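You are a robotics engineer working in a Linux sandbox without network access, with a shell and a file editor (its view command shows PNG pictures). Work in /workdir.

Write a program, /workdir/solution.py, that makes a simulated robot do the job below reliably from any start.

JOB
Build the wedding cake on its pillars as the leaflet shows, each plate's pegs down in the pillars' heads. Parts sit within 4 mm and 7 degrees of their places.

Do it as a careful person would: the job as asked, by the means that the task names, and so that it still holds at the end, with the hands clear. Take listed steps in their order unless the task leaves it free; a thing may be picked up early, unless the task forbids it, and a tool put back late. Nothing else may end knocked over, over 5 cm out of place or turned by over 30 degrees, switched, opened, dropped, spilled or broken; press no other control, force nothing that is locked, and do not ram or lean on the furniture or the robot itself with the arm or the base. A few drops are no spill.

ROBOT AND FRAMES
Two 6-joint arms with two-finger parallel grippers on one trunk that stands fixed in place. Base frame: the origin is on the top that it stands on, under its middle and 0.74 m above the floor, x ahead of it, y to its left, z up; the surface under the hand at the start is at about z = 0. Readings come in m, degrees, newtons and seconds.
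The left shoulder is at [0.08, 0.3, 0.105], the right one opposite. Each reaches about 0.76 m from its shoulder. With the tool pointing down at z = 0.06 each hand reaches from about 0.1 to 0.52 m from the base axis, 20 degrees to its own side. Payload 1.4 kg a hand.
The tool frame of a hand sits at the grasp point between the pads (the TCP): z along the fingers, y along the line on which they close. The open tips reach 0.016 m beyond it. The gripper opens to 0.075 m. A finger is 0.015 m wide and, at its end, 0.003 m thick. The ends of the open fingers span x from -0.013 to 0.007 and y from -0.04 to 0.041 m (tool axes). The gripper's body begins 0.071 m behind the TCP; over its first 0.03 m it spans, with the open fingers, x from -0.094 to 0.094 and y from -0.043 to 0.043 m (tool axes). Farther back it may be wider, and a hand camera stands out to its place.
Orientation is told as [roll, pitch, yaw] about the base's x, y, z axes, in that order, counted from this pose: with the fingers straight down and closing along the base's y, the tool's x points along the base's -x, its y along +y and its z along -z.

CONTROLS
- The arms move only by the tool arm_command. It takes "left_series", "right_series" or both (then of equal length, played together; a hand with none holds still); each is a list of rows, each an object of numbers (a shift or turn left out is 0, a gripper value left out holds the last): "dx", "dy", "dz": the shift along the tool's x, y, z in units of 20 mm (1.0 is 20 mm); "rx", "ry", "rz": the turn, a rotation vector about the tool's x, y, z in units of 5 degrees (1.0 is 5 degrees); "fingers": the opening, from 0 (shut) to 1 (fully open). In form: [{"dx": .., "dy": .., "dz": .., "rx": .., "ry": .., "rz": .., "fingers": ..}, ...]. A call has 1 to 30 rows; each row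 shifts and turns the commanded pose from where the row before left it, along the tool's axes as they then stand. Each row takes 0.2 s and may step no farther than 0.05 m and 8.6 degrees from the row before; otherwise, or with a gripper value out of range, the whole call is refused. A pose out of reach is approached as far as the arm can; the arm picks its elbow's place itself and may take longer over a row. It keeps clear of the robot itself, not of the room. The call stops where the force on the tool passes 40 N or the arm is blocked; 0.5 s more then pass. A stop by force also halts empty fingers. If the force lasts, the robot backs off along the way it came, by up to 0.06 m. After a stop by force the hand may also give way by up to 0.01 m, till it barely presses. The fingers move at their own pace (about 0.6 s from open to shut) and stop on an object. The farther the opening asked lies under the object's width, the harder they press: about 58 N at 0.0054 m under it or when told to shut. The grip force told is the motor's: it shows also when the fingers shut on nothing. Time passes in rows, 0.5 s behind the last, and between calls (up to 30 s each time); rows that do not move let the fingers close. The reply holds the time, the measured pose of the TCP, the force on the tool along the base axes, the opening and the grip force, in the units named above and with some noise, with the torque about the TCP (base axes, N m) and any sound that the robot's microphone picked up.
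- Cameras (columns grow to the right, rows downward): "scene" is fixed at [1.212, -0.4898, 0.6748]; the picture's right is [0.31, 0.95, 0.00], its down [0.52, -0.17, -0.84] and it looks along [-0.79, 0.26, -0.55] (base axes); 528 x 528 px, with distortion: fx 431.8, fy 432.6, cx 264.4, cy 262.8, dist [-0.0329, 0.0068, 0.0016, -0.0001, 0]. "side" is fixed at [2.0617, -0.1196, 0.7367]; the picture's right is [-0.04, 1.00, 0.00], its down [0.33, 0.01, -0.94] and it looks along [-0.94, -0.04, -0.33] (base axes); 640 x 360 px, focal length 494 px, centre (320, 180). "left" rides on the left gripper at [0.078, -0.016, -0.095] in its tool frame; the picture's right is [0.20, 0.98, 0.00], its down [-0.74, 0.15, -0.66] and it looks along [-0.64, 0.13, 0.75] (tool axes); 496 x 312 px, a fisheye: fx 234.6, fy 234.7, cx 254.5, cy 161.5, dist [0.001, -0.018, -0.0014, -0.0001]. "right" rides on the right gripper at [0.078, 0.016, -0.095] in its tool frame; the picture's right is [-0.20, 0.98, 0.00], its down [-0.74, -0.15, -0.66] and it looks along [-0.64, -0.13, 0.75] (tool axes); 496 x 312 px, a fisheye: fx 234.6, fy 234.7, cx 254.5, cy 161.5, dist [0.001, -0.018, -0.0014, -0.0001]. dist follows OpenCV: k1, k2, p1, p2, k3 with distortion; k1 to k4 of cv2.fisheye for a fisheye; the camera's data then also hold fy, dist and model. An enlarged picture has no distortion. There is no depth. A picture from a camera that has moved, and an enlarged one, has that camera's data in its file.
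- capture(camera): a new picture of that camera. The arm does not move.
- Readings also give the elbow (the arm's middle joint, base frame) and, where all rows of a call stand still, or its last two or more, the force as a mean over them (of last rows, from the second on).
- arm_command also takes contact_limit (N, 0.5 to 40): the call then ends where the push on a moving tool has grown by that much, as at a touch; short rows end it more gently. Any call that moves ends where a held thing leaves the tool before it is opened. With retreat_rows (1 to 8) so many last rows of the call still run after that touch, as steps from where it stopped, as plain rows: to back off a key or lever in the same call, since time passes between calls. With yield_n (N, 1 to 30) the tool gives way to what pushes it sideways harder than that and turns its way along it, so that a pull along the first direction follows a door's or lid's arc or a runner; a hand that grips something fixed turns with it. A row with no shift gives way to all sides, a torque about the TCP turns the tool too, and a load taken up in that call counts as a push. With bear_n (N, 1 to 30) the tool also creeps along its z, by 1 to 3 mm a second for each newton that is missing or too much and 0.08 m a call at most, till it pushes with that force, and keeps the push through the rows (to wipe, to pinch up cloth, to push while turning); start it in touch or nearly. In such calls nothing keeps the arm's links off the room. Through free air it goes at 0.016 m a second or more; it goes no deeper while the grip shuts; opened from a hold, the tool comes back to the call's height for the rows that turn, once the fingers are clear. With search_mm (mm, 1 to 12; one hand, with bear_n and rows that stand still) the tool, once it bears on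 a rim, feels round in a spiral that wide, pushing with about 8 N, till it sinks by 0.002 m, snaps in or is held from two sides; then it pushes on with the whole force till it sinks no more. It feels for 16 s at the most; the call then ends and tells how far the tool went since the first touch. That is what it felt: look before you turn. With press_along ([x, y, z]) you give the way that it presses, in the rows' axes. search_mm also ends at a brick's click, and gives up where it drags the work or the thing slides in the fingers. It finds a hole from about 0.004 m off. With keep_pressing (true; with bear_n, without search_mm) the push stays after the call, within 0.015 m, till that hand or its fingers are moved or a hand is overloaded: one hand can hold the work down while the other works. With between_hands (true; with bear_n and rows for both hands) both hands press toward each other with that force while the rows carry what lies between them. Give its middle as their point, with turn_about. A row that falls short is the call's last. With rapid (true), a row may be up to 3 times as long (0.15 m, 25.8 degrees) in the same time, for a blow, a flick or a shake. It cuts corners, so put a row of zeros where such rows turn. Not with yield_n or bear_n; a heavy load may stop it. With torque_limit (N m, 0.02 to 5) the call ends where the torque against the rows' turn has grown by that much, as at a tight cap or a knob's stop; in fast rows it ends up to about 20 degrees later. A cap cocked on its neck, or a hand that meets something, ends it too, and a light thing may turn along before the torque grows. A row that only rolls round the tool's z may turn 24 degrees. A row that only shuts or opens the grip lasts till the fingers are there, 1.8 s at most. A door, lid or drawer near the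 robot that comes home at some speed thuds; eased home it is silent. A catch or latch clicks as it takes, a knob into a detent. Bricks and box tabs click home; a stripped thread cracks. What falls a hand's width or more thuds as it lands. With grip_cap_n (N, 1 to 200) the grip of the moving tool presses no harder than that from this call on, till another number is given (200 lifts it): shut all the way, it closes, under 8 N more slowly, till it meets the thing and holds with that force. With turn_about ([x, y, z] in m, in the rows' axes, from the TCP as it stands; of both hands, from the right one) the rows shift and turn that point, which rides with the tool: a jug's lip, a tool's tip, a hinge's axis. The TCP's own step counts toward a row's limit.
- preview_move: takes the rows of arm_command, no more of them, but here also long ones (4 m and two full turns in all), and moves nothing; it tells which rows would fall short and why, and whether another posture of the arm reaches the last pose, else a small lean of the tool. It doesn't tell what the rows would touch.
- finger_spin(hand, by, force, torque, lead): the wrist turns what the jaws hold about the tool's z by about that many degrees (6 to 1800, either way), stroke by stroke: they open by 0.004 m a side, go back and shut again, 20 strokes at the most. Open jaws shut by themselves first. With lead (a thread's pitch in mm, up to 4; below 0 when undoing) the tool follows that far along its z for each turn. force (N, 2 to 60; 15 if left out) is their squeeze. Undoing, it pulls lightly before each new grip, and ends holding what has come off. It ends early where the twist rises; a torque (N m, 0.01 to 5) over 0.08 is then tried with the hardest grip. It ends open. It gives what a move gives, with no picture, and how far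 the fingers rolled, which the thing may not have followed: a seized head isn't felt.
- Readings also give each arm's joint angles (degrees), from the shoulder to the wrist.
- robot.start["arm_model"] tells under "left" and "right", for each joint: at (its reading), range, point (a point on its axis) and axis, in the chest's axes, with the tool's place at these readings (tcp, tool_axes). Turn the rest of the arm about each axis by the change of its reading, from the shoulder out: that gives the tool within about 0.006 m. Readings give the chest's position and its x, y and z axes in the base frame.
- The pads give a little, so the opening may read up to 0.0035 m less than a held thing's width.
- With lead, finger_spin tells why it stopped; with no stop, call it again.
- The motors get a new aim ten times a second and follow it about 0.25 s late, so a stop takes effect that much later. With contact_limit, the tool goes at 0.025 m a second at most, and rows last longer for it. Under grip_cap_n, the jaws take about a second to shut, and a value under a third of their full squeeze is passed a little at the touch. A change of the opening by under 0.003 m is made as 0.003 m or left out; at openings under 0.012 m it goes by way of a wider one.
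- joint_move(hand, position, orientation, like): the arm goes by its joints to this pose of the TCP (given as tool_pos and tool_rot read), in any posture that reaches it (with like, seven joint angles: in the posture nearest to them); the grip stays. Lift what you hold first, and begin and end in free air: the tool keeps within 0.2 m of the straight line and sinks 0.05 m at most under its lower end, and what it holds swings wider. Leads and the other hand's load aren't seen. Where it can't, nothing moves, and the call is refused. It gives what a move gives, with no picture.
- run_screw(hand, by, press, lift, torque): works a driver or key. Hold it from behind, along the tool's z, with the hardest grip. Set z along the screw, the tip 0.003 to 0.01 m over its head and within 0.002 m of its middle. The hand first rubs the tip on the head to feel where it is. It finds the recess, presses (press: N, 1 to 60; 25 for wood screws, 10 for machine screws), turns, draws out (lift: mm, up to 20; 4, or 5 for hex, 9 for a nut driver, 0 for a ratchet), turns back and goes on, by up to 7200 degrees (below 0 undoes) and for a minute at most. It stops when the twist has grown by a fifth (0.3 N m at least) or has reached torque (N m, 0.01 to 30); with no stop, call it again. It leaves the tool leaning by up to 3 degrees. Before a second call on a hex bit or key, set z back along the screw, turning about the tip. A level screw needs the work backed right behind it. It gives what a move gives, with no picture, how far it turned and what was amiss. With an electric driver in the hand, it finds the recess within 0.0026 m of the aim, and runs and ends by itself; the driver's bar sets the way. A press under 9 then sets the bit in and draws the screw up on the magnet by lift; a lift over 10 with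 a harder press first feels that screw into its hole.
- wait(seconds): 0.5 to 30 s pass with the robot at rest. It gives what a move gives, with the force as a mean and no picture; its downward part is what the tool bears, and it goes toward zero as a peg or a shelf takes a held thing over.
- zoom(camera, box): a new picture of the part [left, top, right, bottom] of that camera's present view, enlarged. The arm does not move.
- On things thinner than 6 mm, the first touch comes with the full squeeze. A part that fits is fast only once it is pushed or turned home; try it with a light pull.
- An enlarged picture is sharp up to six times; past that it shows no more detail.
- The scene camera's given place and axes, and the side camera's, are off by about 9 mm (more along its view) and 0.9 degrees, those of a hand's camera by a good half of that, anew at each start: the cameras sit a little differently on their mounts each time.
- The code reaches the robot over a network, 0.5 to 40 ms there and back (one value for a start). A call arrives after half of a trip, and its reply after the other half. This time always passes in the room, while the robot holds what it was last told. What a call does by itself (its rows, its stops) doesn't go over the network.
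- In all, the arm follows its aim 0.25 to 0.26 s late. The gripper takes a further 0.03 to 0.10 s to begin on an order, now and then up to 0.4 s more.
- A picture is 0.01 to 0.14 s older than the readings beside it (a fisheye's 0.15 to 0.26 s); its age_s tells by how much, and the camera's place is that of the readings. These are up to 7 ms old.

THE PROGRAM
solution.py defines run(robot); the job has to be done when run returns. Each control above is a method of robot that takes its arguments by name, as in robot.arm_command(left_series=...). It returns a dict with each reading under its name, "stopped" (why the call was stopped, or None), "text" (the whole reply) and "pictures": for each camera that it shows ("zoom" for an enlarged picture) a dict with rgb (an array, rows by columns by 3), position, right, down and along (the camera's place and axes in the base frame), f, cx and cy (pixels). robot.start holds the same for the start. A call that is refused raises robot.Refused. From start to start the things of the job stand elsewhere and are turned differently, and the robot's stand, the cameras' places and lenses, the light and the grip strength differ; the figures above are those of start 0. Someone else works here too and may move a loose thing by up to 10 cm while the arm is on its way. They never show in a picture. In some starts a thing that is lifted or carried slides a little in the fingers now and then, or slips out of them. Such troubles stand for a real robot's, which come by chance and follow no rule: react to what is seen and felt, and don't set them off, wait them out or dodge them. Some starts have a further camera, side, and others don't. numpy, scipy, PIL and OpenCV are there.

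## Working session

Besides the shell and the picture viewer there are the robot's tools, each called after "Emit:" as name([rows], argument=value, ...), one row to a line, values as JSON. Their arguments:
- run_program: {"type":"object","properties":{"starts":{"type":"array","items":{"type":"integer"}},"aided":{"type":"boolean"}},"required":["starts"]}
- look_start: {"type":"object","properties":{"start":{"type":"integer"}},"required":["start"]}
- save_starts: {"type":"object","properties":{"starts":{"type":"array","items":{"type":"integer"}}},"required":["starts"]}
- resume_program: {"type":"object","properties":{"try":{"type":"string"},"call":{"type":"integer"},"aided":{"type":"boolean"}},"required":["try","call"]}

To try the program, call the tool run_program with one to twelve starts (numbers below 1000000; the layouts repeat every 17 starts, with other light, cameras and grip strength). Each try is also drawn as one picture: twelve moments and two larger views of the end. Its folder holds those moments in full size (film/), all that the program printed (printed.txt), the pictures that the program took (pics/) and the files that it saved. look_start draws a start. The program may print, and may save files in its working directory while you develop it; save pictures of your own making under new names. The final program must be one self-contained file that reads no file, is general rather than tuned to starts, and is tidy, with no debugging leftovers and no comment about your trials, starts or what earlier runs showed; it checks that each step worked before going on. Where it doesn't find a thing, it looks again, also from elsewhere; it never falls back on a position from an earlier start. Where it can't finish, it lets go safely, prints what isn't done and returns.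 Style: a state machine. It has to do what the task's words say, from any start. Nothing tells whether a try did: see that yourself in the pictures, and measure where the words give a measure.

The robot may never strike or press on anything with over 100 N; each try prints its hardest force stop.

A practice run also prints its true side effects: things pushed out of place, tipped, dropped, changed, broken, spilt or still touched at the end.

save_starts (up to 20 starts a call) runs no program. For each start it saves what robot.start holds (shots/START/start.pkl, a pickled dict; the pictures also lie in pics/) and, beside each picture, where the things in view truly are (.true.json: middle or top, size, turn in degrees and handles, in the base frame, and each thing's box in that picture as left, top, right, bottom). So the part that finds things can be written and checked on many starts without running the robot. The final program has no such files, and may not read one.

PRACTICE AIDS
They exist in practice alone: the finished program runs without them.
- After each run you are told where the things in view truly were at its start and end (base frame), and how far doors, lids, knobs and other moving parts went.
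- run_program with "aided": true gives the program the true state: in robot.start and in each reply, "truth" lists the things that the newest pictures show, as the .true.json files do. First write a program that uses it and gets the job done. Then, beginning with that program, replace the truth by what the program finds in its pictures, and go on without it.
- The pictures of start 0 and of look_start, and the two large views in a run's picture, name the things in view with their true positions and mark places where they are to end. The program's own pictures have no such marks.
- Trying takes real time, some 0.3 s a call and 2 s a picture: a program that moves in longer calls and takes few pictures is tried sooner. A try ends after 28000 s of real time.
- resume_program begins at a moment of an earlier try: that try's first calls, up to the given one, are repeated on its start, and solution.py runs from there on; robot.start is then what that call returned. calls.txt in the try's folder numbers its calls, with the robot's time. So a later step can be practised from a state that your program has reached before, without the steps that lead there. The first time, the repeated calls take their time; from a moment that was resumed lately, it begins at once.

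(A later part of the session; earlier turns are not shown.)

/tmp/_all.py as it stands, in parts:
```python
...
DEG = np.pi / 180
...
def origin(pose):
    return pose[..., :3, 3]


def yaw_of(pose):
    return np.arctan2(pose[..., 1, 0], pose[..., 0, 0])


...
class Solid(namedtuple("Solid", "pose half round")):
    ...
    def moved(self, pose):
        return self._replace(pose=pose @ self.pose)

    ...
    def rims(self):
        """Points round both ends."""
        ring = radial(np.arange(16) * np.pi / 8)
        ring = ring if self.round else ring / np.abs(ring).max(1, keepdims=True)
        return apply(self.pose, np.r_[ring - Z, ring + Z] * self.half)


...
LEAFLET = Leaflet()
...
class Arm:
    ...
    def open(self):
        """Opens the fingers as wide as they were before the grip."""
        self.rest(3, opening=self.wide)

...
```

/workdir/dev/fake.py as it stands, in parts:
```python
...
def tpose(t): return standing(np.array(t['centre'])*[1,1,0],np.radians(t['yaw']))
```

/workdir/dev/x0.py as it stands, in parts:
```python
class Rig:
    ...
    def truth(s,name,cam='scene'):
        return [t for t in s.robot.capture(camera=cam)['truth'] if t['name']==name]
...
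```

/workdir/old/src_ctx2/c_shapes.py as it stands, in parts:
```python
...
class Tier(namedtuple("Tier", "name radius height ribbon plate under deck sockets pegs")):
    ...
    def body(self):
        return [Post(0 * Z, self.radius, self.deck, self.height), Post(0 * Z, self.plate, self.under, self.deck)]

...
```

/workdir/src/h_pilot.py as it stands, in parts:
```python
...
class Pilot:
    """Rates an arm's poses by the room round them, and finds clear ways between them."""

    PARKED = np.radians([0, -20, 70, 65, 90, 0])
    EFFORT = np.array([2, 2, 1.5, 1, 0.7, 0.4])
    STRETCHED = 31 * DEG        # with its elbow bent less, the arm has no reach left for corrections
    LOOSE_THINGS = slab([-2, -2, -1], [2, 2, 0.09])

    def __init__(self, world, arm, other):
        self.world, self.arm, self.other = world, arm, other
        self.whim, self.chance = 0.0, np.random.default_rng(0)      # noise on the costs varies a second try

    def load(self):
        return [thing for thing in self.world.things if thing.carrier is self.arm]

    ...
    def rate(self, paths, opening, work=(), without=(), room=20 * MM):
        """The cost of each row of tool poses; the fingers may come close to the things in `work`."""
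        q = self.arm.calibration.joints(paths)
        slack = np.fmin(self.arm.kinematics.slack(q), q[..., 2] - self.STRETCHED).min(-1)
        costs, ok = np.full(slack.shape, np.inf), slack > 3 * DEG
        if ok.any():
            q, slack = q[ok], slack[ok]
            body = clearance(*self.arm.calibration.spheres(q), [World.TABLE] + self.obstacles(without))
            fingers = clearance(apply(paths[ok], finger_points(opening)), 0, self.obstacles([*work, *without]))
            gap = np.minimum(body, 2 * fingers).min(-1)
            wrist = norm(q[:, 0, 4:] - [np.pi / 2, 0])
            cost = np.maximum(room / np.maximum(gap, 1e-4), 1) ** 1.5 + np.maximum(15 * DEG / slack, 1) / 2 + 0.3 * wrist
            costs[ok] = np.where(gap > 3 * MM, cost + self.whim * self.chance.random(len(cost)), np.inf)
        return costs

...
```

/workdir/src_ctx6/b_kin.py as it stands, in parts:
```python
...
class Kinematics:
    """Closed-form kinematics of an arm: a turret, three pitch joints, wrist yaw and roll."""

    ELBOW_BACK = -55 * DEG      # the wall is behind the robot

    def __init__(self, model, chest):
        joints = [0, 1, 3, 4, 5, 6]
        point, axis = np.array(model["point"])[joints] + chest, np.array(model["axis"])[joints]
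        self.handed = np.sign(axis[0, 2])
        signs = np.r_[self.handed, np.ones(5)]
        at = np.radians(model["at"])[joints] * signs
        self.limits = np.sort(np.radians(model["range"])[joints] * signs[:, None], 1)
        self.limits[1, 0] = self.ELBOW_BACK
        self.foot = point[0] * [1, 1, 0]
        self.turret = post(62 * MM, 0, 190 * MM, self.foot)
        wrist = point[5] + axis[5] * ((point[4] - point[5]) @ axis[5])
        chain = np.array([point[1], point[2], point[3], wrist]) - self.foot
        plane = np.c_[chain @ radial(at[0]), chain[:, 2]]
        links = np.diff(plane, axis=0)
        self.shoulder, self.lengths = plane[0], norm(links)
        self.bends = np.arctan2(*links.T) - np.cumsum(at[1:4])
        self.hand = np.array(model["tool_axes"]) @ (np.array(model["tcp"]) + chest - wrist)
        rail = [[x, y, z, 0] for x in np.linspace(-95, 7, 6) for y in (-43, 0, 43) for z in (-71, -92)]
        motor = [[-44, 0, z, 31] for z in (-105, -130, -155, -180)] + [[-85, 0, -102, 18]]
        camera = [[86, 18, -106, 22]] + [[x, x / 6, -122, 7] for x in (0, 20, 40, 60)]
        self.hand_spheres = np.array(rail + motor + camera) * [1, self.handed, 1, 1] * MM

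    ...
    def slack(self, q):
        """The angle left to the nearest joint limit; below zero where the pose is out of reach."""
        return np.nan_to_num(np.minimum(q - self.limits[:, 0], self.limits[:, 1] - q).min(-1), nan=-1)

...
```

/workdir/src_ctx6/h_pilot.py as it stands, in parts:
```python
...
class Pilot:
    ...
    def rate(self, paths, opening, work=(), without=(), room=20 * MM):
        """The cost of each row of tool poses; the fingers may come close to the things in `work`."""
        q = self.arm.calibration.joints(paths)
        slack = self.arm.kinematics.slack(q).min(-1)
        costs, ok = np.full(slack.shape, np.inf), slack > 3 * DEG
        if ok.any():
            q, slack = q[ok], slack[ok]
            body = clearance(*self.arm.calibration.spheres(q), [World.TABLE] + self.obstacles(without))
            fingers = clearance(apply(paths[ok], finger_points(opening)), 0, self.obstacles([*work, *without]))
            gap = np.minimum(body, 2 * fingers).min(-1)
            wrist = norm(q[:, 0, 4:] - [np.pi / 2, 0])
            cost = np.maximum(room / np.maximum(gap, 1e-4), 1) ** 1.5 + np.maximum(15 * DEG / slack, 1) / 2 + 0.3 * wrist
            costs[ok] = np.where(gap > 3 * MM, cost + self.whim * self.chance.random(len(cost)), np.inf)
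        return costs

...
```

View /workdir/start0/pics/000_side.png

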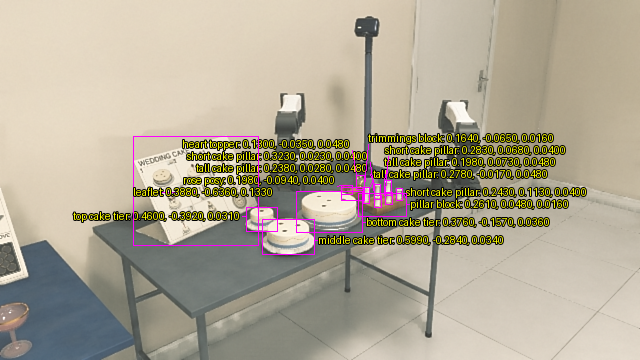

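View /workdir/start0/pics/000_scene.png

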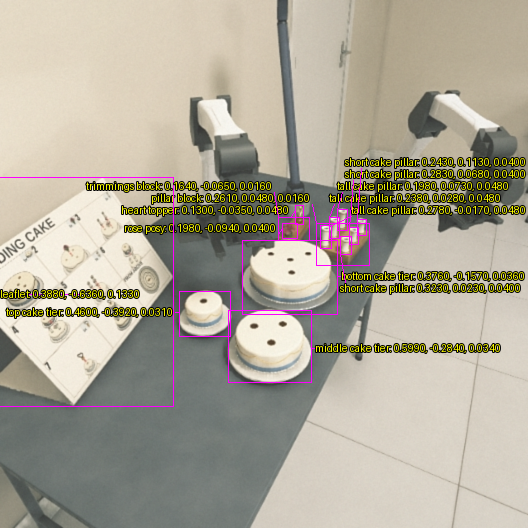

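```bash
cd /workdir; cat dev/fake.py; cat dev/devhooks.py; cat dev/trace.py; grep -n "stopped" runs/018_*/printed.txt | head -30
```

```text
from lib import *
class Fake:
    Refused=KeyError
    def __init__(s,n): s.start=start(n);s.n=n;s.zooms=0
    def zoom(s,camera,box):
        L=s.start['pictures'][camera];l,t,r,b=box;s.zooms+=1
        K=np.array([[L['f'],0,L['cx']-.5],[0,L.get('fy',L['f']),L['cy']-.5],[0,0,1]]);D=np.array(L.get('dist',np.zeros(5)))
        c=np.array([((l+r)/2-L['cx'])/L['f'],((t+b)/2-L['cy'])/L['f'],1]);c/=norm(c)
        x=unit(np.cross(Y,c));R=np.array([x,np.cross(c,x),c]);f=L['f']*528/max(r-l,b-t)/c[2]
        mx,my=cv2.initUndistortRectifyMap(K,D,R,np.array([[f,0,263.5],[0,f,263.5],[0,0,1]]),(528,528),cv2.CV_32FC1)
        A=R@np.array([L['right'],L['down'],L['along']])
        return {**s.start,'pictures':{'zoom':dict(rgb=cv2.remap(L['rgb'],mx,my,cv2.INTER_CUBIC,borderMode=cv2.BORDER_REPLICATE),position=L['position'],right=A[0],down=A[1],along=A[2],f=f,cx=264,cy=264)}}
TN=lambda n:n.replace(' tier',' cake tier').replace(' pillar',' cake pillar')
def tpose(t): return standing(np.array(t['centre'])*[1,1,0],np.radians(t['yaw']))


# ---- dev hooks
import json as _json, pickle as _pickle, time as _time
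from PIL import Image as _Image
np.set_printoptions(precision=4,suppress=True,linewidth=200)
_LOG=open('log.txt','w')
def log(*a): print(*a,file=_LOG); _LOG.flush()
def save(name,view,arm=None,truth=None):
    _Image.fromarray(view.image.astype(np.uint8)).save(name+'.png')
    d=dict(f=view.focal,cx=view.centre[0]+.5,cy=view.centre[1]+.5,pose=view.pose.tolist(),truth=truth)
    if arm: d.update(tool=arm.pose.tolist(),reading=arm.reading.tolist(),opening=arm.opening,errors=arm.calibration.errors.tolist())
    _json.dump(d,open(name+'.json','w'))
def overlay(view,items,scale=1):
    im=cv2.resize(view.image.astype(np.uint8),None,fx=scale,fy=scale,interpolation=cv2.INTER_CUBIC)
    for shape,pose in items:
        e=view.visible(shape,pose)
        if len(e.points):
            for u in view.trace(e,pose)[0]: cv2.circle(im,(int(((u[0]+.5)*scale-.5)*16),int(((u[1]+.5)*scale-.5)*16)),12,(255,0,0),-1,cv2.LINE_AA,4)
    return im
def fmt(T): return f'{np.round(origin(T)*1e3,1)} yaw {np.degrees(yaw_of(T)):.1f} lean {np.degrees(lean_of(T)):.2f}'
def diff(A,B):
    return f'{np.round((origin(A)-origin(B))*1e3,1)} {np.round(np.degrees(Rotation.from_matrix(A[:3,:3]@B[:3,:3].T).as_rotvec()),2)}'
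def show(arm,tag=''):
    r=arm.link.reply;s=arm.side; log(tag,s,'t',r['time'],'p',np.round(origin(arm.pose)*1e3,1),'read-cmd',diff(arm.reading,arm.command),'F',r[s+'_force'],'T',r[s+'_torque'],'w',r[s+'_grip_width'],r[s+'_finger_force'],r['stopped'] or '')

_N=[0];_ST=[''];_J=[None];_TR={}
def _tname(k): return k.name.replace(' tier',' cake tier').replace(' pillar',' cake pillar')
def _wrap(cls,name,after):
    f=getattr(cls,name)
    def g(*a,**k):
        r=f(*a,**k);after(r,*a,**k);return r
    setattr(cls,name,g)
def _pic(tag,view,shape,pose):
    _N[0]+=1;n=f'{_N[0]:03d}_{_ST[0]}_{tag}'.replace(' ','_');_Image.fromarray(overlay(view,[(shape,pose)])).save(n+'.jpg',quality=85)
    if KEEP or _ST[0] in('seek','face_front'): _pickle.dump((view.image.astype(np.uint8),view.focal,view.centre,view.pose,[(type(s).__name__,tuple(s)) for s in view.solids],pose),open(n+'.pkl','wb'))
    return n
KEEP=False
def _truth(thing,pose):
    c=[t for t in _J[0].eyes.link.reply.get('truth',[]) if t['name']==_tname(thing.kind)]
    if not c: return ''
    m=origin(pose@frame(thing.kind.middle));t=min(c,key=lambda t:norm(np.array(t['centre'])-m))
    return f"TRUE {np.round((m-t['centre'])*1e3)} yaw {t['yaw']} tilt {t['tilt']}"
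def _measured(r,w,thing,arm,*a,**k):
    v,F=r;n=_pic(thing.kind.name+'_'+(arm.side if arm else 'scene'),v,w.shape(thing),F.pose)
    log('  ',n,f's={F.support:.2f} n={F.count} sh={F.shown:.2f}',fmt(F.pose),'' if thing.root.local is None else 'd '+diff(F.pose,thing.pose),_truth(thing,F.pose),('inhand %s'%np.round(origin(inv(arm.pose)@F.pose)*1e3,1)) if arm and thing.carrier is arm else '')
_wrap(World,'measure',_measured);_wrap(World,'measure_held',_measured)
def _added(r,c,view,found,target=None):
    if target is None: log('    fingers',_pic('fingers',view,finger_edges(.075),found.pose),round(found.support,2),np.round(c.errors[:6]*1e3,1))
_wrap(Calibration,'add',_added)
_play=Arm.play
def _p(s,commands,opening=None,**o):
    try: _play(s,commands,opening,**o)
    finally:
        if VERBOSE or s.link.reply['stopped'] or 'sound' in s.link.reply['text'] or 'heard' in s.link.reply['text']: show(s,f'      play{len(commands)} {"" if opening is None else round(opening*1e3)}')
        if s.link.reply['stopped'] or 'thud' in s.link.reply['text']: log(s.link.reply['text'])
VERBOSE=True
Arm.play=_p
def _state(name):
    f=getattr(Job,name)
    def g(s):
        _J[0]=s;_ST[0]=name;t0=_time.process_time();log('==',name,len(s.done),'t',s.eyes.link.reply['time'],'cpu',round(t0))
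        try: return f(s)
        except Trouble as e:
            log('!! TROUBLE',name,e)
            for c in ('scene','left','right'):
                r=s.eyes.link.robot.capture(camera=c);_N[0]+=1;_Image.fromarray(r['pictures'][c]['rgb']).save(f'{_N[0]:03d}_TROUBLE_{c}.jpg');_watch(r)
            raise
    setattr(Job,name,g)
for _s in State:
    if _s is not State.END: _state(_s.name.lower())
_wrap(Pilot,'route',lambda r,p,*a:log('    route',p.arm.side,len(r),np.degrees(r[-1]).round()))
_wrap(Job,'clear_way',lambda r,J:log('    PLAN',r.name,round(J.plan.cost,1),'slope',np.degrees(np.arcsin(-J.plan.tool[2,2])).round(),'head',np.degrees(np.arctan2(J.plan.tool[1,2],J.plan.tool[0,2])).round(),'up',J.plan.tool[2,1].round(1),J.plan[-2:] if r is State.PINCH else (J.plan.thing.kind.name,J.plan.distance)))
_SEEN={}
def _watch(r):
    T=r.get('truth') or []
    for t in T:
        k=t['name'];c=np.array(t['centre'])
        if 'pillar' in k and 'block' not in k: continue
        if k in _SEEN and norm(c-_SEEN[k][0])>.004 and not any(_tname(x.kind)==k and x.carrier in _J[0].arms for x in _J[0].world.things): log('   ## truth moved',k,_SEEN[k],'->',c,t['yaw'],'tilt',t['tilt'],'t',r.get('time'))
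        _SEEN[k]=(c,t['yaw'])
_wrap(Link,'call',lambda r,*a,**k:_watch(r))
_wrap(World,'unmoved',lambda r,w,t,v:r or log('   not unmoved',t.kind.name))

_wrap(World,'by_pegs',lambda r,*a:a[-2].kind is TOP and log('    pegs',[(round(f.support,2),f.count) for f in (fit(a[-3],TOP.peg_edges,p,np.multiply(SEATED,.2),(4,3,2)) for p in (a[-1],a[-1]@turn(Z,60*DEG)))]))
World.by_pegs=staticmethod(World.by_pegs)
_pp=plan_pick
def plan_pick(*a):
    r=_pp(*a);log('    PICK',r.pilot.arm.side,round(r.cost,1),'hold',r.hold[:2],'spin',np.degrees(r.spin).round(),'tilt',180-np.degrees(lean_of(r.grip)).round(),'loose',r.thing.carrier is None);return r
_pt=plan_turn
def plan_turn(*a):
    r=_pt(*a);log('    TURN',r.pilot.arm.side,round(r.cost,1),'spin',np.degrees(r.spin).round(),'tilt',180-np.degrees(lean_of(r.grip)).round());return r
_hunt=World.hunt
def _h(w,part,arm,near):
    _view=w.view;first=[]
    def v(*a):
        r=_view(*a)
        if not first:
            first.append(1);_N[0]+=1;n=f'{_N[0]:03d}_HUNT_{arm.side if arm else "scene"}';_Image.fromarray(r.image.astype(np.uint8)).save(n+'.jpg',quality=90)
            T=[t for t in w.eyes.link.reply.get('truth',[]) if t['name']==_tname(part.kind)]
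            _pickle.dump(dict(view=(r.image.astype(np.uint8),r.focal,r.centre,r.pose,[(type(s).__name__,tuple(s)) for s in r.arms]),things=[(t.local if t.carrier not in _J[0].arms else None,w.things.index(t.carrier) if t.carrier in w.things else None) for t in w.things],part=w.things.index(part),near=near,truth=T),open(n+'.pkl','wb'))
            log('   ',n,near.round(3),[(t['centre'],t['yaw'],t['tilt']) for t in T if t['tilt']>3])
        return r
    w.view=v
    try: F=_hunt(w,part,arm,near)
    finally: del w.view
    log('    hunt merit',round(F.merit,2),fmt(F.pose));return F
World.hunt=_h
runs/018_start35/printed.txt:1:Trouble in CALIBRATE: the left arm stopped: stopped in row 15 (left hand): the force on the tool passed its limit at 40 N (the readings are from after the stop); the commanded pose is now the measured one.
runs/018_start36/printed.txt:2:Trouble in SEEK: the right arm stopped: stopped in row 18 (right hand): the force on the tool passed its limit at 52 N (the readings are from after the stop); the commanded pose is now the measured one.
runs/018_start36/printed.txt:3:Trouble in SEEK: the right arm stopped: stopped in row 18 (right hand): the force on the tool passed its limit at 55 N (the readings are from after the stop); the commanded pose is now the measured one.
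runs/018_start36/printed.txt:4:Trouble in SEEK: the right arm stopped: stopped in row 15 (right hand): the force on the tool passed its limit at 40 N (the readings are from after the stop); the commanded pose is now the measured one.
runs/018_start36/printed.txt:5:Trouble in SEEK: the right arm stopped: stopped in row 17 (right hand): the force on the tool passed its limit at 40 N (the readings are from after the stop); the commanded pose is now the measured one.
runs/018_start44/printed.txt:10:Trouble in SEEK: the right arm stopped: stopped in row 21 (right hand): the arm was blocked (forearm on something outside); the commanded pose is now the measured one.
runs/018_start44/printed.txt:11:Trouble in SEEK: the right arm stopped: stopped in row 21 (right hand): the force on the tool passed its limit at 40 N (the readings are from after the stop); the commanded pose is now the measured one.
runs/018_start45/printed.txt:2:Trouble in SEEK: the right arm stopped: stopped in row 19 (right hand): the force on the tool passed its limit at 46 N (the readings are from after the stop); the commanded pose is now the measured one.
runs/018_start45/printed.txt:3:Trouble in SEEK: the right arm stopped: stopped in row 17 (right hand): the force on the tool passed its limit at 40 N (the readings are from after the stop); the commanded pose is now the measured one.
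runs/018_start45/printed.txt:4:Trouble in SEEK: the right arm stopped: stopped in row 19 (right hand): the force on the tool passed its limit at 40 N (the readings are from after the stop); the commanded pose is now the measured one.
runs/018_start45/printed.txt:5:Trouble in SEEK: the right arm stopped: stopped in row 18 (right hand): the force on the tool passed its limit at 54 N (the readings are from after the stop); the commanded pose is now the measured one.
```

```bash
cd /workdir/dev; cat > t30.py <<'E'
from t15 import *
for n in range(17):
    t=truth(n);P=tpose(t['leaflet'][0]);r=LEAFLET.body[0].moved(P).rims()
    print(n,origin(P).round(3),np.degrees(yaw_of(P)).round(1),'min x+y',(r[:,0]+r[:,1]).min().round(3), [ (k[:6],tuple(origin(tpose(t[k][0]))[:2].round(2))) for k in t if 'tier' in k or 'block' in k])
E
python3 t30.py | sed 's/np.float64//g'
```

```text
0 [ 0.388 -0.636  0.   ] 147.0 min x+y -0.387 [('bottom', ((0.38), (-0.16))), ('middle', ((0.6), (-0.28))), ('top ca', ((0.46), (-0.39))), ('pillar', ((0.26), (0.05))), ('trimmi', ((0.16), (-0.06)))]
1 [ 0.388 -0.64   0.   ] 122.0 min x+y -0.396 [('bottom', ((0.36), (-0.14))), ('middle', ((0.61), (-0.28))), ('top ca', ((0.44), (-0.37))), ('pillar', ((0.23), (0.09))), ('trimmi', ((0.15), (-0.02)))]
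2 [ 0.294 -0.558  0.   ] 144.0 min x+y -0.388 [('bottom', ((0.38), (-0.16))), ('middle', ((0.63), (-0.3))), ('top ca', ((0.47), (-0.42))), ('pillar', ((0.26), (0.1))), ('trimmi', ((0.12), (-0.12)))]
3 [ 0.398 -0.591  0.   ] 134.0 min x+y -0.277 [('bottom', ((0.35), (-0.16))), ('middle', ((0.6), (-0.28))), ('top ca', ((0.46), (-0.39))), ('pillar', ((0.24), (0.1))), ('trimmi', ((0.12), (0.02)))]
4 [ 0.292 -0.536  0.   ] 121.0 min x+y -0.392 [('bottom', ((0.4), (-0.15))), ('middle', ((0.65), (-0.33))), ('top ca', ((0.48), (-0.41))), ('pillar', ((0.24), (0.08))), ('trimmi', ((0.15), (-0.06)))]
5 [ 0.284 -0.515  0.   ] 139.0 min x+y -0.33 [('bottom', ((0.37), (-0.2))), ('middle', ((0.66), (-0.32))), ('top ca', ((0.48), (-0.44))), ('pillar', ((0.24), (0.07))), ('trimmi', ((0.15), (-0.07)))]
6 [ 0.367 -0.613  0.   ] 131.0 min x+y -0.345 [('bottom', ((0.38), (-0.16))), ('middle', ((0.65), (-0.32))), ('top ca', ((0.47), (-0.4))), ('pillar', ((0.25), (0.1))), ('trimmi', ((0.12), (-0.07)))]
7 [ 0.252 -0.543  0.   ] 133.0 min x+y -0.38 [('bottom', ((0.36), (-0.19))), ('middle', ((0.62), (-0.31))), ('top ca', ((0.49), (-0.42))), ('pillar', ((0.25), (0.1))), ('trimmi', ((0.15), (-0.04)))]
8 [ 0.315 -0.64   0.   ] 139.0 min x+y -0.424 [('bottom', ((0.38), (-0.18))), ('middle', ((0.66), (-0.33))), ('top ca', ((0.45), (-0.44))), ('pillar', ((0.28), (0.08))), ('trimmi', ((0.12), (-0.13)))]
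9 [ 0.336 -0.629  0.   ] 121.0 min x+y -0.441 [('bottom', ((0.41), (-0.12))), ('middle', ((0.6), (-0.28))), ('top ca', ((0.45), (-0.41))), ('pillar', ((0.25), (0.1))), ('trimmi', ((0.19), (-0.16)))]
10 [ 0.39  -0.628  0.   ] 133.0 min x+y -0.327 [('bottom', ((0.38), (-0.16))), ('middle', ((0.64), (-0.34))), ('top ca', ((0.47), (-0.43))), ('pillar', ((0.25), (0.1))), ('trimmi', ((0.17), (-0.04)))]
11 [ 0.305 -0.57   0.   ] 148.0 min x+y -0.409 [('bottom', ((0.41), (-0.14))), ('middle', ((0.61), (-0.3))), ('top ca', ((0.5), (-0.43))), ('pillar', ((0.25), (0.1))), ('trimmi', ((0.15), (-0.02)))]
12 [ 0.286 -0.641  0.   ] 136.0 min x+y -0.439 [('bottom', ((0.34), (-0.13))), ('middle', ((0.58), (-0.27))), ('top ca', ((0.38), (-0.42))), ('pillar', ((0.24), (0.11))), ('trimmi', ((0.14), (0.01)))]
13 [ 0.386 -0.644  0.   ] 151.0 min x+y -0.416 [('bottom', ((0.38), (-0.12))), ('middle', ((0.58), (-0.26))), ('top ca', ((0.43), (-0.36))), ('pillar', ((0.26), (0.09))), ('trimmi', ((0.17), (-0.01)))]
14 [ 0.297 -0.611  0.   ] 131.0 min x+y -0.413 [('bottom', ((0.37), (-0.12))), ('middle', ((0.62), (-0.28))), ('top ca', ((0.46), (-0.4))), ('pillar', ((0.24), (0.12))), ('trimmi', ((0.14), (0.04)))]
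15 [ 0.31  -0.601  0.   ] 136.0 min x+y -0.375 [('bottom', ((0.37), (-0.2))), ('middle', ((0.62), (-0.32))), ('top ca', ((0.44), (-0.44))), ('pillar', ((0.26), (0.1))), ('trimmi', ((0.21), (-0.04)))]
16 [ 0.347 -0.611  0.   ] 141.0 min x+y -0.373 [('bottom', ((0.4), (-0.11))), ('middle', ((0.6), (-0.3))), ('top ca', ((0.43), (-0.36))), ('pillar', ((0.26), (0.09))), ('trimmi', ((0.12), (-0.11)))]
```

```bash
cd /workdir; grep -h "stopped in row" runs/018_start{36,44,45}/log.txt | grep play | cut -c1-220; grep -h "route right" runs/01[78]_*/log.txt | sed 's/.*\[//; s/\]//' | awk '{print int($1/10)*10}' | sort -n | uniq -c;  grep -h "route left" runs/01[78]_*/log.txt | sed 's/.*\[//; s/\]//' | awk '{print int($1/10)*10}' | sort -n | uniq -c
```

```text
      4 -120
      4 -90
      2 -80
      1 -60
      7 -40
      3 -30
     48 -20
     54 -10
    516 0
     72 10
    132 20
     67 30
     24 40
    105 50
     89 60
     28 70
      3 -80
     37 -70
     99 -60
    101 -50
     63 -40
    107 -30
     36 -20
      2 -10
    182 0
```

```bash
cd /workdir; for s in 36 44 45; do grep -B1 -h "TROUBLE seek" runs/018_start$s/log.txt | cut -c1-200 | head -12;  grep -h "play.*right" runs/018_start$s/log.txt | awk 'length($0)>215' | cut -c1-260 | head; done
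```

```text
      play23  right t 255.8 p [  81.8 -592.1  317.7] read-cmd [0. 0. 0.] [0. 0. 0.] F [3.0, 7.1, -0.3] T [-0.51, 0.36, -0.15] w 0.0747 0.1 
!! TROUBLE seek the right arm stopped: stopped in row 18 (right hand): the force on the tool passed its limit at 52 N (the readings are from after the stop); the commanded pose is now the measured one
--
      play27  right t 334.1 p [ 109.3 -615.2  343.5] read-cmd [0. 0. 0.] [0. 0. 0.] F [2.6, 6.6, -1.2] T [-0.37, 0.29, -0.08] w 0.0747 0.0 
!! TROUBLE seek the right arm stopped: stopped in row 18 (right hand): the force on the tool passed its limit at 55 N (the readings are from after the stop); the commanded pose is now the measured one
--
      play23  right t 413.5 p [  94.  -599.8  328. ] read-cmd [0. 0. 0.] [0. 0. 0.] F [-0.8, 1.0, -1.3] T [0.0, -0.04, 0.09] w 0.075 0.1 
!! TROUBLE seek the right arm stopped: stopped in row 15 (right hand): the force on the tool passed its limit at 40 N (the readings are from after the stop); the commanded pose is now the measured one
--
      play23  right t 487.2 p [  86.6 -596.1  320. ] read-cmd [0. 0. 0.] [0. 0. 0.] F [1.1, 3.9, 3.2] T [-0.2, 0.07, 0.07] w 0.0747 0.0 
!! TROUBLE seek the right arm stopped: stopped in row 17 (right hand): the force on the tool passed its limit at 40 N (the readings are from after the stop); the commanded pose is now the measured one
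      play21  right t 696.9 p [ 120.1 -629.9  202.3] read-cmd [0. 0. 0.] [0. 0. 0.] F [1.5, 2.6, -0.4] T [0.01, -0.02, -0.01] w 0.0575 0.0 
!! TROUBLE seek the right arm stopped: stopped in row 21 (right hand): the arm was blocked (forearm on something outside); the commanded pose is now the measured one
--
      play21  right t 786.2 p [ 123.2 -633.7  202.6] read-cmd [0. 0. 0.] [0. 0. 0.] F [1.3, 2.7, 1.8] T [-0.16, 0.01, 0.0] w 0.0575 0.0 
!! TROUBLE seek the right arm stopped: stopped in row 21 (right hand): the force on the tool passed its limit at 40 N (the readings are from after the stop); the commanded pose is now the measured one
      play25  right t 446.5 p [ 169.2 -667.2  326.5] read-cmd [0. 0. 0.] [0. 0. 0.] F [1.4, 6.6, -1.9] T [-0.35, 0.04, -0.12] w 0.0582 0.1 
!! TROUBLE seek the right arm stopped: stopped in row 19 (right hand): the force on the tool passed its limit at 46 N (the readings are from after the stop); the commanded pose is now the measured one
--
      play20  right t 664.9 p [ 127.6 -630.4  327.5] read-cmd [0. 0. 0.] [0. 0. 0.] F [-0.1, 5.6, -3.3] T [-0.28, 0.07, 0.04] w 0.0582 0.1 
!! TROUBLE seek the right arm stopped: stopped in row 17 (right hand): the force on the tool passed its limit at 40 N (the readings are from after the stop); the commanded pose is now the measured one
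--
      play25  right t 918.5 p [ 167.7 -670.3  331.9] read-cmd [0. 0. 0.] [0. 0. 0.] F [2.2, 1.3, 3.7] T [-0.14, 0.15, -0.13] w 0.0582 0.1 
!! TROUBLE seek the right arm stopped: stopped in row 19 (right hand): the force on the tool passed its limit at 40 N (the readings are from after the stop); the commanded pose is now the measured one
--
      play25  right t 1148.2 p [ 167.1 -668.4  327. ] read-cmd [0. 0. 0.] [0. 0. 0.] F [1.4, 3.1, 2.4] T [-0.29, 0.05, -0.13] w 0.0582 0.0 
!! TROUBLE seek the right arm stopped: stopped in row 18 (right hand): the force on the tool passed its limit at 54 N (the readings are from after the stop); the commanded pose is now the measured one
```

```bash
cd /workdir; python3 - <<'E'
import re
def sub(f,a,b):
    s=open(f).read(); assert s.count(a)==1,(f,a,s.count(a)); open(f,'w').write(s.replace(a,b))
sub('src/b_kin.py','''    ELBOW_BACK = -55 * DEG      # the wall is behind the robot
''','''    SWUNG_OUT, LEANT_BACK = -50 * DEG, -55 * DEG    # a wall runs behind the robot and along its right
    STRETCHED = 21 * DEG                            # a straighter elbow leaves no reach for corrections
''')
sub('src/b_kin.py','''        self.limits[1, 0] = self.ELBOW_BACK
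        self.foot = point[0] * [1, 1, 0]
''','''        self.limits[1:3, 0] = self.LEANT_BACK, self.STRETCHED
        self.foot = point[0] * [1, 1, 0]
        if self.foot[1] < 0:
            self.limits[0, 0] = self.SWUNG_OUT
''')
sub('src/h_pilot.py','''    STRETCHED = 31 * DEG        # with its elbow bent less, the arm has no reach left for corrections
''','')
sub('src/h_pilot.py','''        slack = np.fmin(self.arm.kinematics.slack(q), q[..., 2] - self.STRETCHED).min(-1)
''','''        slack = self.arm.kinematics.slack(q).min(-1)
''')
sub('src/h_pilot.py','''            cost = np.maximum(room / np.maximum(gap, 1e-4), 1) ** 1.5 + np.maximum(15 * DEG / slack, 1) / 2 + 0.3 * wrist
''','''            stretch = np.maximum(1 - (q[..., 2].min(-1) - Kinematics.STRETCHED) / (17 * DEG), 0)
            cost = np.maximum(room / np.maximum(gap, 1e-4), 1) ** 1.5 + np.maximum(15 * DEG / slack, 1) / 2
            cost += 0.3 * wrist + 3 * stretch ** 2
''')
E
cat dev/lib.py | head -30; grep -h "truth moved" runs/01[3-7]_*/log.txt | wc -l;  grep "truth moved" runs/01[3-7]_*/log.txt | cut -c1-200 | head -70
```

```text
import glob,json,pickle,sys
from PIL import Image
_src=''.join(open(f).read() for f in sorted(glob.glob('/workdir/src/[a-z]_*.py')))
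open('/tmp/_all.py','w').write(_src)
exec(compile(_src,'/tmp/_all.py','exec'))
np.set_printoptions(precision=4,suppress=True,linewidth=200)
def start(s): return pickle.load(open(f'/workdir/shots/{s}/start.pkl','rb'))
def truth(s):
    d={}
    for f in sorted(glob.glob(f'/workdir/shots/{s}/pics/000_*.true.json')):
        for t in json.load(open(f))['things']: d[(t['name'],tuple(np.round(t['centre'],3)))]=t
    o={}
    for t in d.values(): o.setdefault(t['name'],[]).append(t)
    return o
def load(n):
    n=n[:-4] if n.endswith('.png') else n
    d=json.load(open(n+'.json'))
    d['rgb']=np.array(Image.open(n+'.png').convert('RGB'));return d
def mont(out,n,ims):
    ims=[Image.open(f).convert('RGB') if isinstance(f,str) else Image.fromarray(f) for f in ims]
    w=max(i.width for i in ims); h=max(i.height for i in ims)
    W=Image.new('RGB',(w*n,h*((len(ims)+n-1)//n)))
    for j,im in enumerate(ims): W.paste(im,((j%n)*w,(j//n)*h))
    W.save(out)
import os
_d=os.getcwd();os.chdir('/tmp');exec(open('/workdir/dev/devhooks.py').read());os.chdir(_d)
def lview(n):
    d=load(n);v=View(d,np.array(d['pose']) if 'pose' in d else stated_pose(d));v.d=d;return v
545
runs/013_start0/log.txt:   ## truth moved middle cake tier (array([ 0.601, -0.281,  0.034]), 139.0) -> [ 0.607 -0.275  0.037] 138.0 tilt 7 t 292.1
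runs/013_start1/log.txt:   ## truth moved middle cake tier (array([ 0.615, -0.279,  0.034]), 140.0) -> [ 0.618 -0.272  0.037] 140.0 tilt 7 t 305.9
runs/013_start1/log.txt:   ## truth moved top cake tier (array([ 0.448, -0.373,  0.031]), 139.0) -> [ 0.461 -0.379  0.038] 139.0 tilt 16 t 536.0
runs/013_start16/log.txt:   ## truth moved middle cake tier (array([ 0.605, -0.299,  0.034]), 142.0) -> [ 0.612 -0.292  0.038] 141.0 tilt 11 t 323.0
runs/013_start16/log.txt:   ## truth moved top cake tier (array([ 0.43 , -0.365,  0.031]), 135.0) -> [ 0.44  -0.374  0.037] 133.0 tilt 16 t 563.9
runs/013_start2/log.txt:   ## truth moved rose posy (array([ 0.383, -0.16 ,  0.085]), -22.0) -> [ 0.383 -0.16   0.081] -22.0 tilt 0 t 147.1
runs/013_start2/log.txt:   ## truth moved middle cake tier (array([ 0.63 , -0.296,  0.034]), 133.0) -> [ 0.638 -0.287  0.038] 132.0 tilt 11 t 327.7
runs/015_start0/log.txt:   ## truth moved top cake tier (array([ 0.464, -0.393,  0.031]), 129.0) -> [ 0.48  -0.393  0.039] 129.0 tilt 18 t 105.4
runs/015_start0/log.txt:   ## truth moved top cake tier (array([ 0.47 , -0.394,  0.04 ]), 128.0) -> [ 0.463 -0.394  0.032] 128.0 tilt 2 t 121.5
runs/015_start0/log.txt:   ## truth moved top cake tier (array([ 0.466, -0.396,  0.031]), 128.0) -> [ 0.473 -0.394  0.035] 129.0 tilt 14 t 150.8
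runs/015_start0/log.txt:   ## truth moved top cake tier (array([ 0.472, -0.394,  0.034]), 129.0) -> [ 0.462 -0.401  0.031] 129.0 tilt 0 t 153.4
runs/015_start0/log.txt:   ## truth moved top cake tier (array([ 0.462, -0.401,  0.031]), 129.0) -> [ 0.471 -0.402  0.031] 132.0 tilt 0 t 178.4
runs/015_start0/log.txt:   ## truth moved top cake tier (array([ 0.477, -0.403,  0.031]), 133.0) -> [ 0.495 -0.402  0.042] 133.0 tilt 25 t 236.4
runs/015_start0/log.txt:   ## truth moved top cake tier (array([ 0.491, -0.404,  0.043]), 130.0) -> [ 0.479 -0.403  0.031] 130.0 tilt 0 t 258.0
runs/015_start0/log.txt:   ## truth moved top cake tier (array([ 0.482, -0.404,  0.031]), 130.0) -> [ 0.486 -0.404  0.033] 130.0 tilt 4 t 288.5
runs/015_start0/log.txt:   ## truth moved top cake tier (array([ 0.486, -0.404,  0.033]), 130.0) -> [ 0.497 -0.407  0.044] 127.0 tilt 28 t 291.1
runs/015_start0/log.txt:   ## truth moved top cake tier (array([ 0.493, -0.408,  0.043]), 127.0) -> [ 0.481 -0.405  0.031] 128.0 tilt 0 t 310.2
runs/015_start0/log.txt:   ## truth moved middle cake tier (array([ 0.599, -0.284,  0.034]), 138.0) -> [ 0.603 -0.284  0.034] 139.0 tilt 0 t 341.8
runs/015_start0/log.txt:   ## truth moved middle cake tier (array([ 0.603, -0.284,  0.034]), 139.0) -> [ 0.619 -0.289  0.041] 139.0 tilt 14 t 344.6
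runs/015_start0/log.txt:   ## truth moved middle cake tier (array([ 0.604, -0.284,  0.055]), 139.0) -> [ 0.601 -0.281  0.05 ] 141.0 tilt 21 t 357.8
runs/015_start0/log.txt:   ## truth moved middle cake tier (array([ 0.601, -0.281,  0.05 ]), 141.0) -> [ 0.601 -0.28   0.034] 142.0 tilt 0 t 361.4
runs/015_start0/log.txt:   ## truth moved middle cake tier (array([ 0.603, -0.28 ,  0.034]), 141.0) -> [ 0.616 -0.275  0.036] 144.0 tilt 7 t 393.8
runs/015_start0/log.txt:   ## truth moved middle cake tier (array([ 0.616, -0.275,  0.036]), 144.0) -> [ 0.631 -0.274  0.062] 142.0 tilt 31 t 398.8
runs/015_start0/log.txt:   ## truth moved middle cake tier (array([ 0.678, -0.259,  0.034]), 114.0) -> [ 0.69  -0.25   0.041] 113.0 tilt 17 t 441.4
runs/015_start0/log.txt:   ## truth moved middle cake tier (array([ 0.69 , -0.25 ,  0.041]), 113.0) -> [ 0.693 -0.247  0.043] 114.0 tilt 21 t 443.7
runs/015_start0/log.txt:   ## truth moved middle cake tier (array([ 0.692, -0.252,  0.048]), 115.0) -> [ 0.705 -0.253  0.042] 128.0 tilt 25 t 459.7
runs/015_start0/log.txt:   ## truth moved middle cake tier (array([ 0.705, -0.253,  0.042]), 128.0) -> [ 0.694 -0.262  0.034] 128.0 tilt 1 t 462.8
runs/015_start0/log.txt:   ## truth moved middle cake tier (array([ 0.694, -0.261,  0.034]), 127.0) -> [ 0.711 -0.247  0.043] 127.0 tilt 28 t 493.5
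runs/015_start0/log.txt:   ## truth moved middle cake tier (array([ 0.711, -0.247,  0.043]), 127.0) -> [ 0.712 -0.242  0.046] 130.0 tilt 31 t 495.9
runs/015_start1/log.txt:   ## truth moved top cake tier (array([ 0.444, -0.372,  0.031]), 137.0) -> [ 0.551 -0.432  0.031] 140.0 tilt 0 t 108.9
runs/015_start1/log.txt:   ## truth moved top cake tier (array([ 0.553, -0.434,  0.031]), 140.0) -> [ 0.565 -0.442  0.038] 139.0 tilt 17 t 138.7
runs/015_start1/log.txt:   ## truth moved top cake tier (array([ 0.551, -0.436,  0.037]), 140.0) -> [ 0.551 -0.431  0.031] 140.0 tilt 0 t 154.8
runs/015_start1/log.txt:   ## truth moved top cake tier (array([ 0.551, -0.431,  0.031]), 140.0) -> [ 0.555 -0.434  0.031] 139.0 tilt 0 t 180.4
runs/015_start1/log.txt:   ## truth moved top cake tier (array([ 0.555, -0.434,  0.031]), 139.0) -> [ 0.559 -0.436  0.032] 140.0 tilt 3 t 182.6
runs/015_start1/log.txt:   ## truth moved top cake tier (array([ 0.559, -0.436,  0.032]), 140.0) -> [ 0.567 -0.442  0.04 ] 141.0 tilt 21 t 185.2
runs/015_start1/log.txt:   ## truth moved top cake tier (array([ 0.562, -0.44 ,  0.039]), 142.0) -> [ 0.556 -0.432  0.031] 143.0 tilt 0 t 203.8
runs/015_start1/log.txt:   ## truth moved top cake tier (array([ 0.557, -0.433,  0.031]), 143.0) -> [ 0.56  -0.439  0.034] 142.0 tilt 11 t 236.2
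runs/015_start1/log.txt:   ## truth moved top cake tier (array([ 0.56 , -0.439,  0.034]), 142.0) -> [ 0.564 -0.439  0.037] 143.0 tilt 13 t 238.4
runs/015_start1/log.txt:   ## truth moved top cake tier (array([ 0.559, -0.438,  0.038]), 145.0) -> [ 0.555 -0.432  0.031] 146.0 tilt 0 t 256.4
runs/015_start1/log.txt:   ## truth moved top cake tier (array([ 0.558, -0.434,  0.031]), 146.0) -> [ 0.564 -0.443  0.036] 145.0 tilt 18 t 288.5
runs/015_start1/log.txt:   ## truth moved top cake tier (array([ 0.564, -0.443,  0.036]), 145.0) -> [ 0.57  -0.444  0.04 ] 147.0 tilt 23 t 290.6
runs/015_start1/log.txt:   ## truth moved top cake tier (array([ 0.563, -0.443,  0.039]), 147.0) -> [ 0.556 -0.436  0.031] 147.0 tilt 0 t 309.1
runs/015_start1/log.txt:   ## truth moved top cake tier (array([ 0.557, -0.436,  0.031]), 147.0) -> [ 0.562 -0.44   0.033] 148.0 tilt 6 t 343.6
runs/015_start1/log.txt:   ## truth moved top cake tier (array([ 0.562, -0.44 ,  0.033]), 148.0) -> [ 0.569 -0.446  0.041] 149.0 tilt 24 t 346.1
runs/015_start1/log.txt:   ## truth moved top cake tier (array([ 0.56 , -0.444,  0.039]), 149.0) -> [ 0.557 -0.439  0.031] 148.0 tilt 0 t 364.5
runs/015_start1/log.txt:   ## truth moved middle cake tier (array([ 0.615, -0.28 ,  0.034]), 141.0) -> [ 0.627 -0.279  0.042] 140.0 tilt 10 t 395.9
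runs/015_start1/log.txt:   ## truth moved middle cake tier (array([ 0.614, -0.281,  0.048]), 138.0) -> [ 0.613 -0.281  0.044] 138.0 tilt 16 t 409.8
runs/015_start1/log.txt:   ## truth moved middle cake tier (array([ 0.613, -0.281,  0.044]), 138.0) -> [ 0.614 -0.282  0.034] 140.0 tilt 0 t 412.1
runs/015_start1/log.txt:   ## truth moved middle cake tier (array([ 0.617, -0.28 ,  0.034]), 140.0) -> [ 0.631 -0.281  0.047] 138.0 tilt 17 t 450.5
runs/015_start1/log.txt:   ## truth moved middle cake tier (array([ 0.631, -0.281,  0.047]), 138.0) -> [ 0.63  -0.281  0.043] 138.0 tilt 15 t 451.7
runs/015_start1/log.txt:   ## truth moved middle cake tier (array([ 0.63 , -0.281,  0.043]), 138.0) -> [ 0.617 -0.286  0.034] 136.0 tilt 0 t 452.8
runs/015_start1/log.txt:   ## truth moved middle cake tier (array([ 0.619, -0.286,  0.034]), 137.0) -> [ 0.627 -0.28   0.039] 139.0 tilt 12 t 482.6
runs/015_start1/log.txt:   ## truth moved middle cake tier (array([ 0.627, -0.28 ,  0.038]), 139.0) -> [ 0.632 -0.283  0.044] 137.0 tilt 12 t 484.8
runs/015_start1/log.txt:   ## truth moved middle cake tier (array([ 0.631, -0.286,  0.052]), 134.0) -> [ 0.629 -0.285  0.048] 136.0 tilt 19 t 500.5
runs/015_start1/log.txt:   ## truth moved middle cake tier (array([ 0.629, -0.285,  0.048]), 136.0) -> [ 0.621 -0.287  0.034] 136.0 tilt 0 t 503.2
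runs/015_start1/log.txt:   ## truth moved middle cake tier (array([ 0.622, -0.287,  0.034]), 136.0) -> [ 0.636 -0.28   0.046] 135.0 tilt 18 t 536.3
runs/015_start1/log.txt:   ## truth moved middle cake tier (array([ 0.636, -0.28 ,  0.046]), 135.0) -> [ 0.641 -0.279  0.05 ] 134.0 tilt 21 t 538.7
runs/015_start1/log.txt:   ## truth moved middle cake tier (array([ 0.638, -0.28 ,  0.054]), 134.0) -> [ 0.635 -0.28   0.049] 134.0 tilt 20 t 555.9
runs/015_start1/log.txt:   ## truth moved middle cake tier (array([ 0.635, -0.28 ,  0.049]), 134.0) -> [ 0.627 -0.284  0.034] 136.0 tilt 0 t 559.0
runs/015_start1/log.txt:   ## truth moved middle cake tier (array([ 0.627, -0.283,  0.034]), 136.0) -> [ 0.633 -0.282  0.036] 136.0 tilt 3 t 591.4
runs/015_start1/log.txt:   ## truth moved middle cake tier (array([ 0.633, -0.282,  0.036]), 136.0) -> [ 0.644 -0.28   0.048] 133.0 tilt 19 t 594.6
runs/015_start1/log.txt:   ## truth moved middle cake tier (array([ 0.644, -0.28 ,  0.048]), 133.0) -> [ 0.647 -0.278  0.054] 132.0 tilt 24 t 595.7
runs/015_start1/log.txt:   ## truth moved middle cake tier (array([ 0.644, -0.279,  0.055]), 132.0) -> [ 0.642 -0.279  0.051] 132.0 tilt 22 t 611.7
runs/015_start1/log.txt:   ## truth moved middle cake tier (array([ 0.642, -0.279,  0.051]), 132.0) -> [ 0.63  -0.283  0.034] 133.0 tilt 0 t 615.0
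runs/015_start11/log.txt:   ## truth moved top cake tier (array([ 0.507, -0.431,  0.031]), 131.0) -> [ 0.519 -0.438  0.039] 130.0 tilt 16 t 111.3
runs/015_start11/log.txt:   ## truth moved top cake tier (array([ 0.506, -0.432,  0.04 ]), 130.0) -> [ 0.507 -0.432  0.031] 131.0 tilt 0 t 128.1
runs/015_start11/log.txt:   ## truth moved top cake tier (array([ 0.509, -0.433,  0.031]), 132.0) -> [ 0.523 -0.439  0.042] 130.0 tilt 24 t 167.5
runs/015_start11/log.txt:   ## truth moved top cake tier (array([ 0.517, -0.436,  0.042]), 131.0) -> [ 0.508 -0.433  0.031] 133.0 tilt 0 t 186.5
runs/015_start11/log.txt:   ## truth moved top cake tier (array([ 0.51 , -0.434,  0.031]), 133.0) -> [ 0.517 -0.437  0.036] 133.0 tilt 9 t 220.8
runs/015_start11/log.txt:   ## truth moved top cake tier (array([ 0.517, -0.437,  0.036]), 133.0) -> [ 0.521 -0.438  0.038] 132.0 tilt 13 t 223.0
```

```bash
cd /workdir/dev; export OMP_NUM_THREADS=1 OPENBLAS_NUM_THREADS=1; (Q=1 python3 t15.py 0 1 2 3 4 5 6 7 8 > /tmp/a.txt &  Q=1 python3 t15.py 9 10 11 12 13 14 15 16 > /tmp/b.txt; wait); cat /tmp/a.txt /tmp/b.txt
```

```text
0 32s NUDGE top 8.0 0.13 h-30.0 | mid e30/5.1 gap17 seat 2.2 k0 | top e30/4.8 gap17 seat 2.5 k120
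1 39s NUDGE top 8.1 0.13 h-30.0 | mid e30/5.2 gap17 seat 2.9 k120 | top e30/4.8 gap17 seat 2.5 k120
2 29s NUDGE top 7.7 0.1 h-15.0 | mid e30/5.2 gap17 seat 2.5 k0 | top e30/4.8 gap17 seat 2.5 k120
3 32s NUDGE top 8.4 0.13 h-30.0 | mid e30/5.1 gap17 seat 2.1 k0 | top e30/5.6 gap17 seat 2.5 k120
4 38s NUDGE top 7.6 0.04 h-15.0 | mid e30/5.7 gap17 seat 2.6 k120 NUDGE top 6.8 0.04 h-15.0 | top e30/4.9 gap17 seat 2.4 k0
5 30s | mid e25/5.9 gap8 seat 2.7 k120 NUDGE top 7.8 0.07 h-15.0 | top e30/5.5 gap17 seat 2.5 k120
6 31s NUDGE top 7.6 0.07 h-30.0 | mid e30/5.3 gap17 seat 2.7 k120 | top e30/6.1 gap17 seat 2.5 k120
7 41s | mid e35/9.4 gap11 seat 2.0 k0 NUDGE top 6.9 0.04 h-15.0 | top e30/5.0 gap17 seat 3.6 k120
8 32s | mid e30/5.0 gap17 seat 2.1 k0 NUDGE top 6.9 0.04 h-15.0 | top e30/5.0 gap16 seat 2.5 k120
9 43s NUDGE top 8.3 0.1 h-15.0 | mid e30/5.8 gap11 seat 2.7 k120 | top e30/4.8 gap17 seat 2.5 k120
10 43s NUDGE top 7.3 0.04 h-15.0 | mid e30/5.4 gap17 seat 2.8 k120 NUDGE top 6.8 0.04 h-15.0 | top e30/4.9 gap17 seat 2.5 k120
11 24s NUDGE top 9.1 0.04 h-30.0 | mid e30/7.1 gap15 seat 3.3 k120 | top e30/4.8 gap17 seat 2.5 k120
12 36s | mid e30/5.0 gap17 seat 2.1 k0 NUDGE top 7.5 0.04 h-45.0 | top e30/5.5 gap17 seat 2.5 k120
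13 39s NUDGE top 8.1 0.13 h-30.0 | mid e30/5.1 gap15 seat 3.7 k120 | top e30/4.8 gap17 seat 2.5 k120
14 44s NUDGE top 7.8 0.07 h-15.0 | mid e30/5.6 gap17 seat 3.7 k120 | top e30/4.8 gap17 seat 2.5 k120
15 36s NUDGE top 8.6 0.13 h-30.0 | mid e30/5.8 gap17 seat 2.8 k0 | top e30/4.9 gap17 seat 2.5 k120
16 23s | mid e30/5.5 gap10 seat 2.3 k0 | top e30/7.3 gap7 seat 2.5 k120
```

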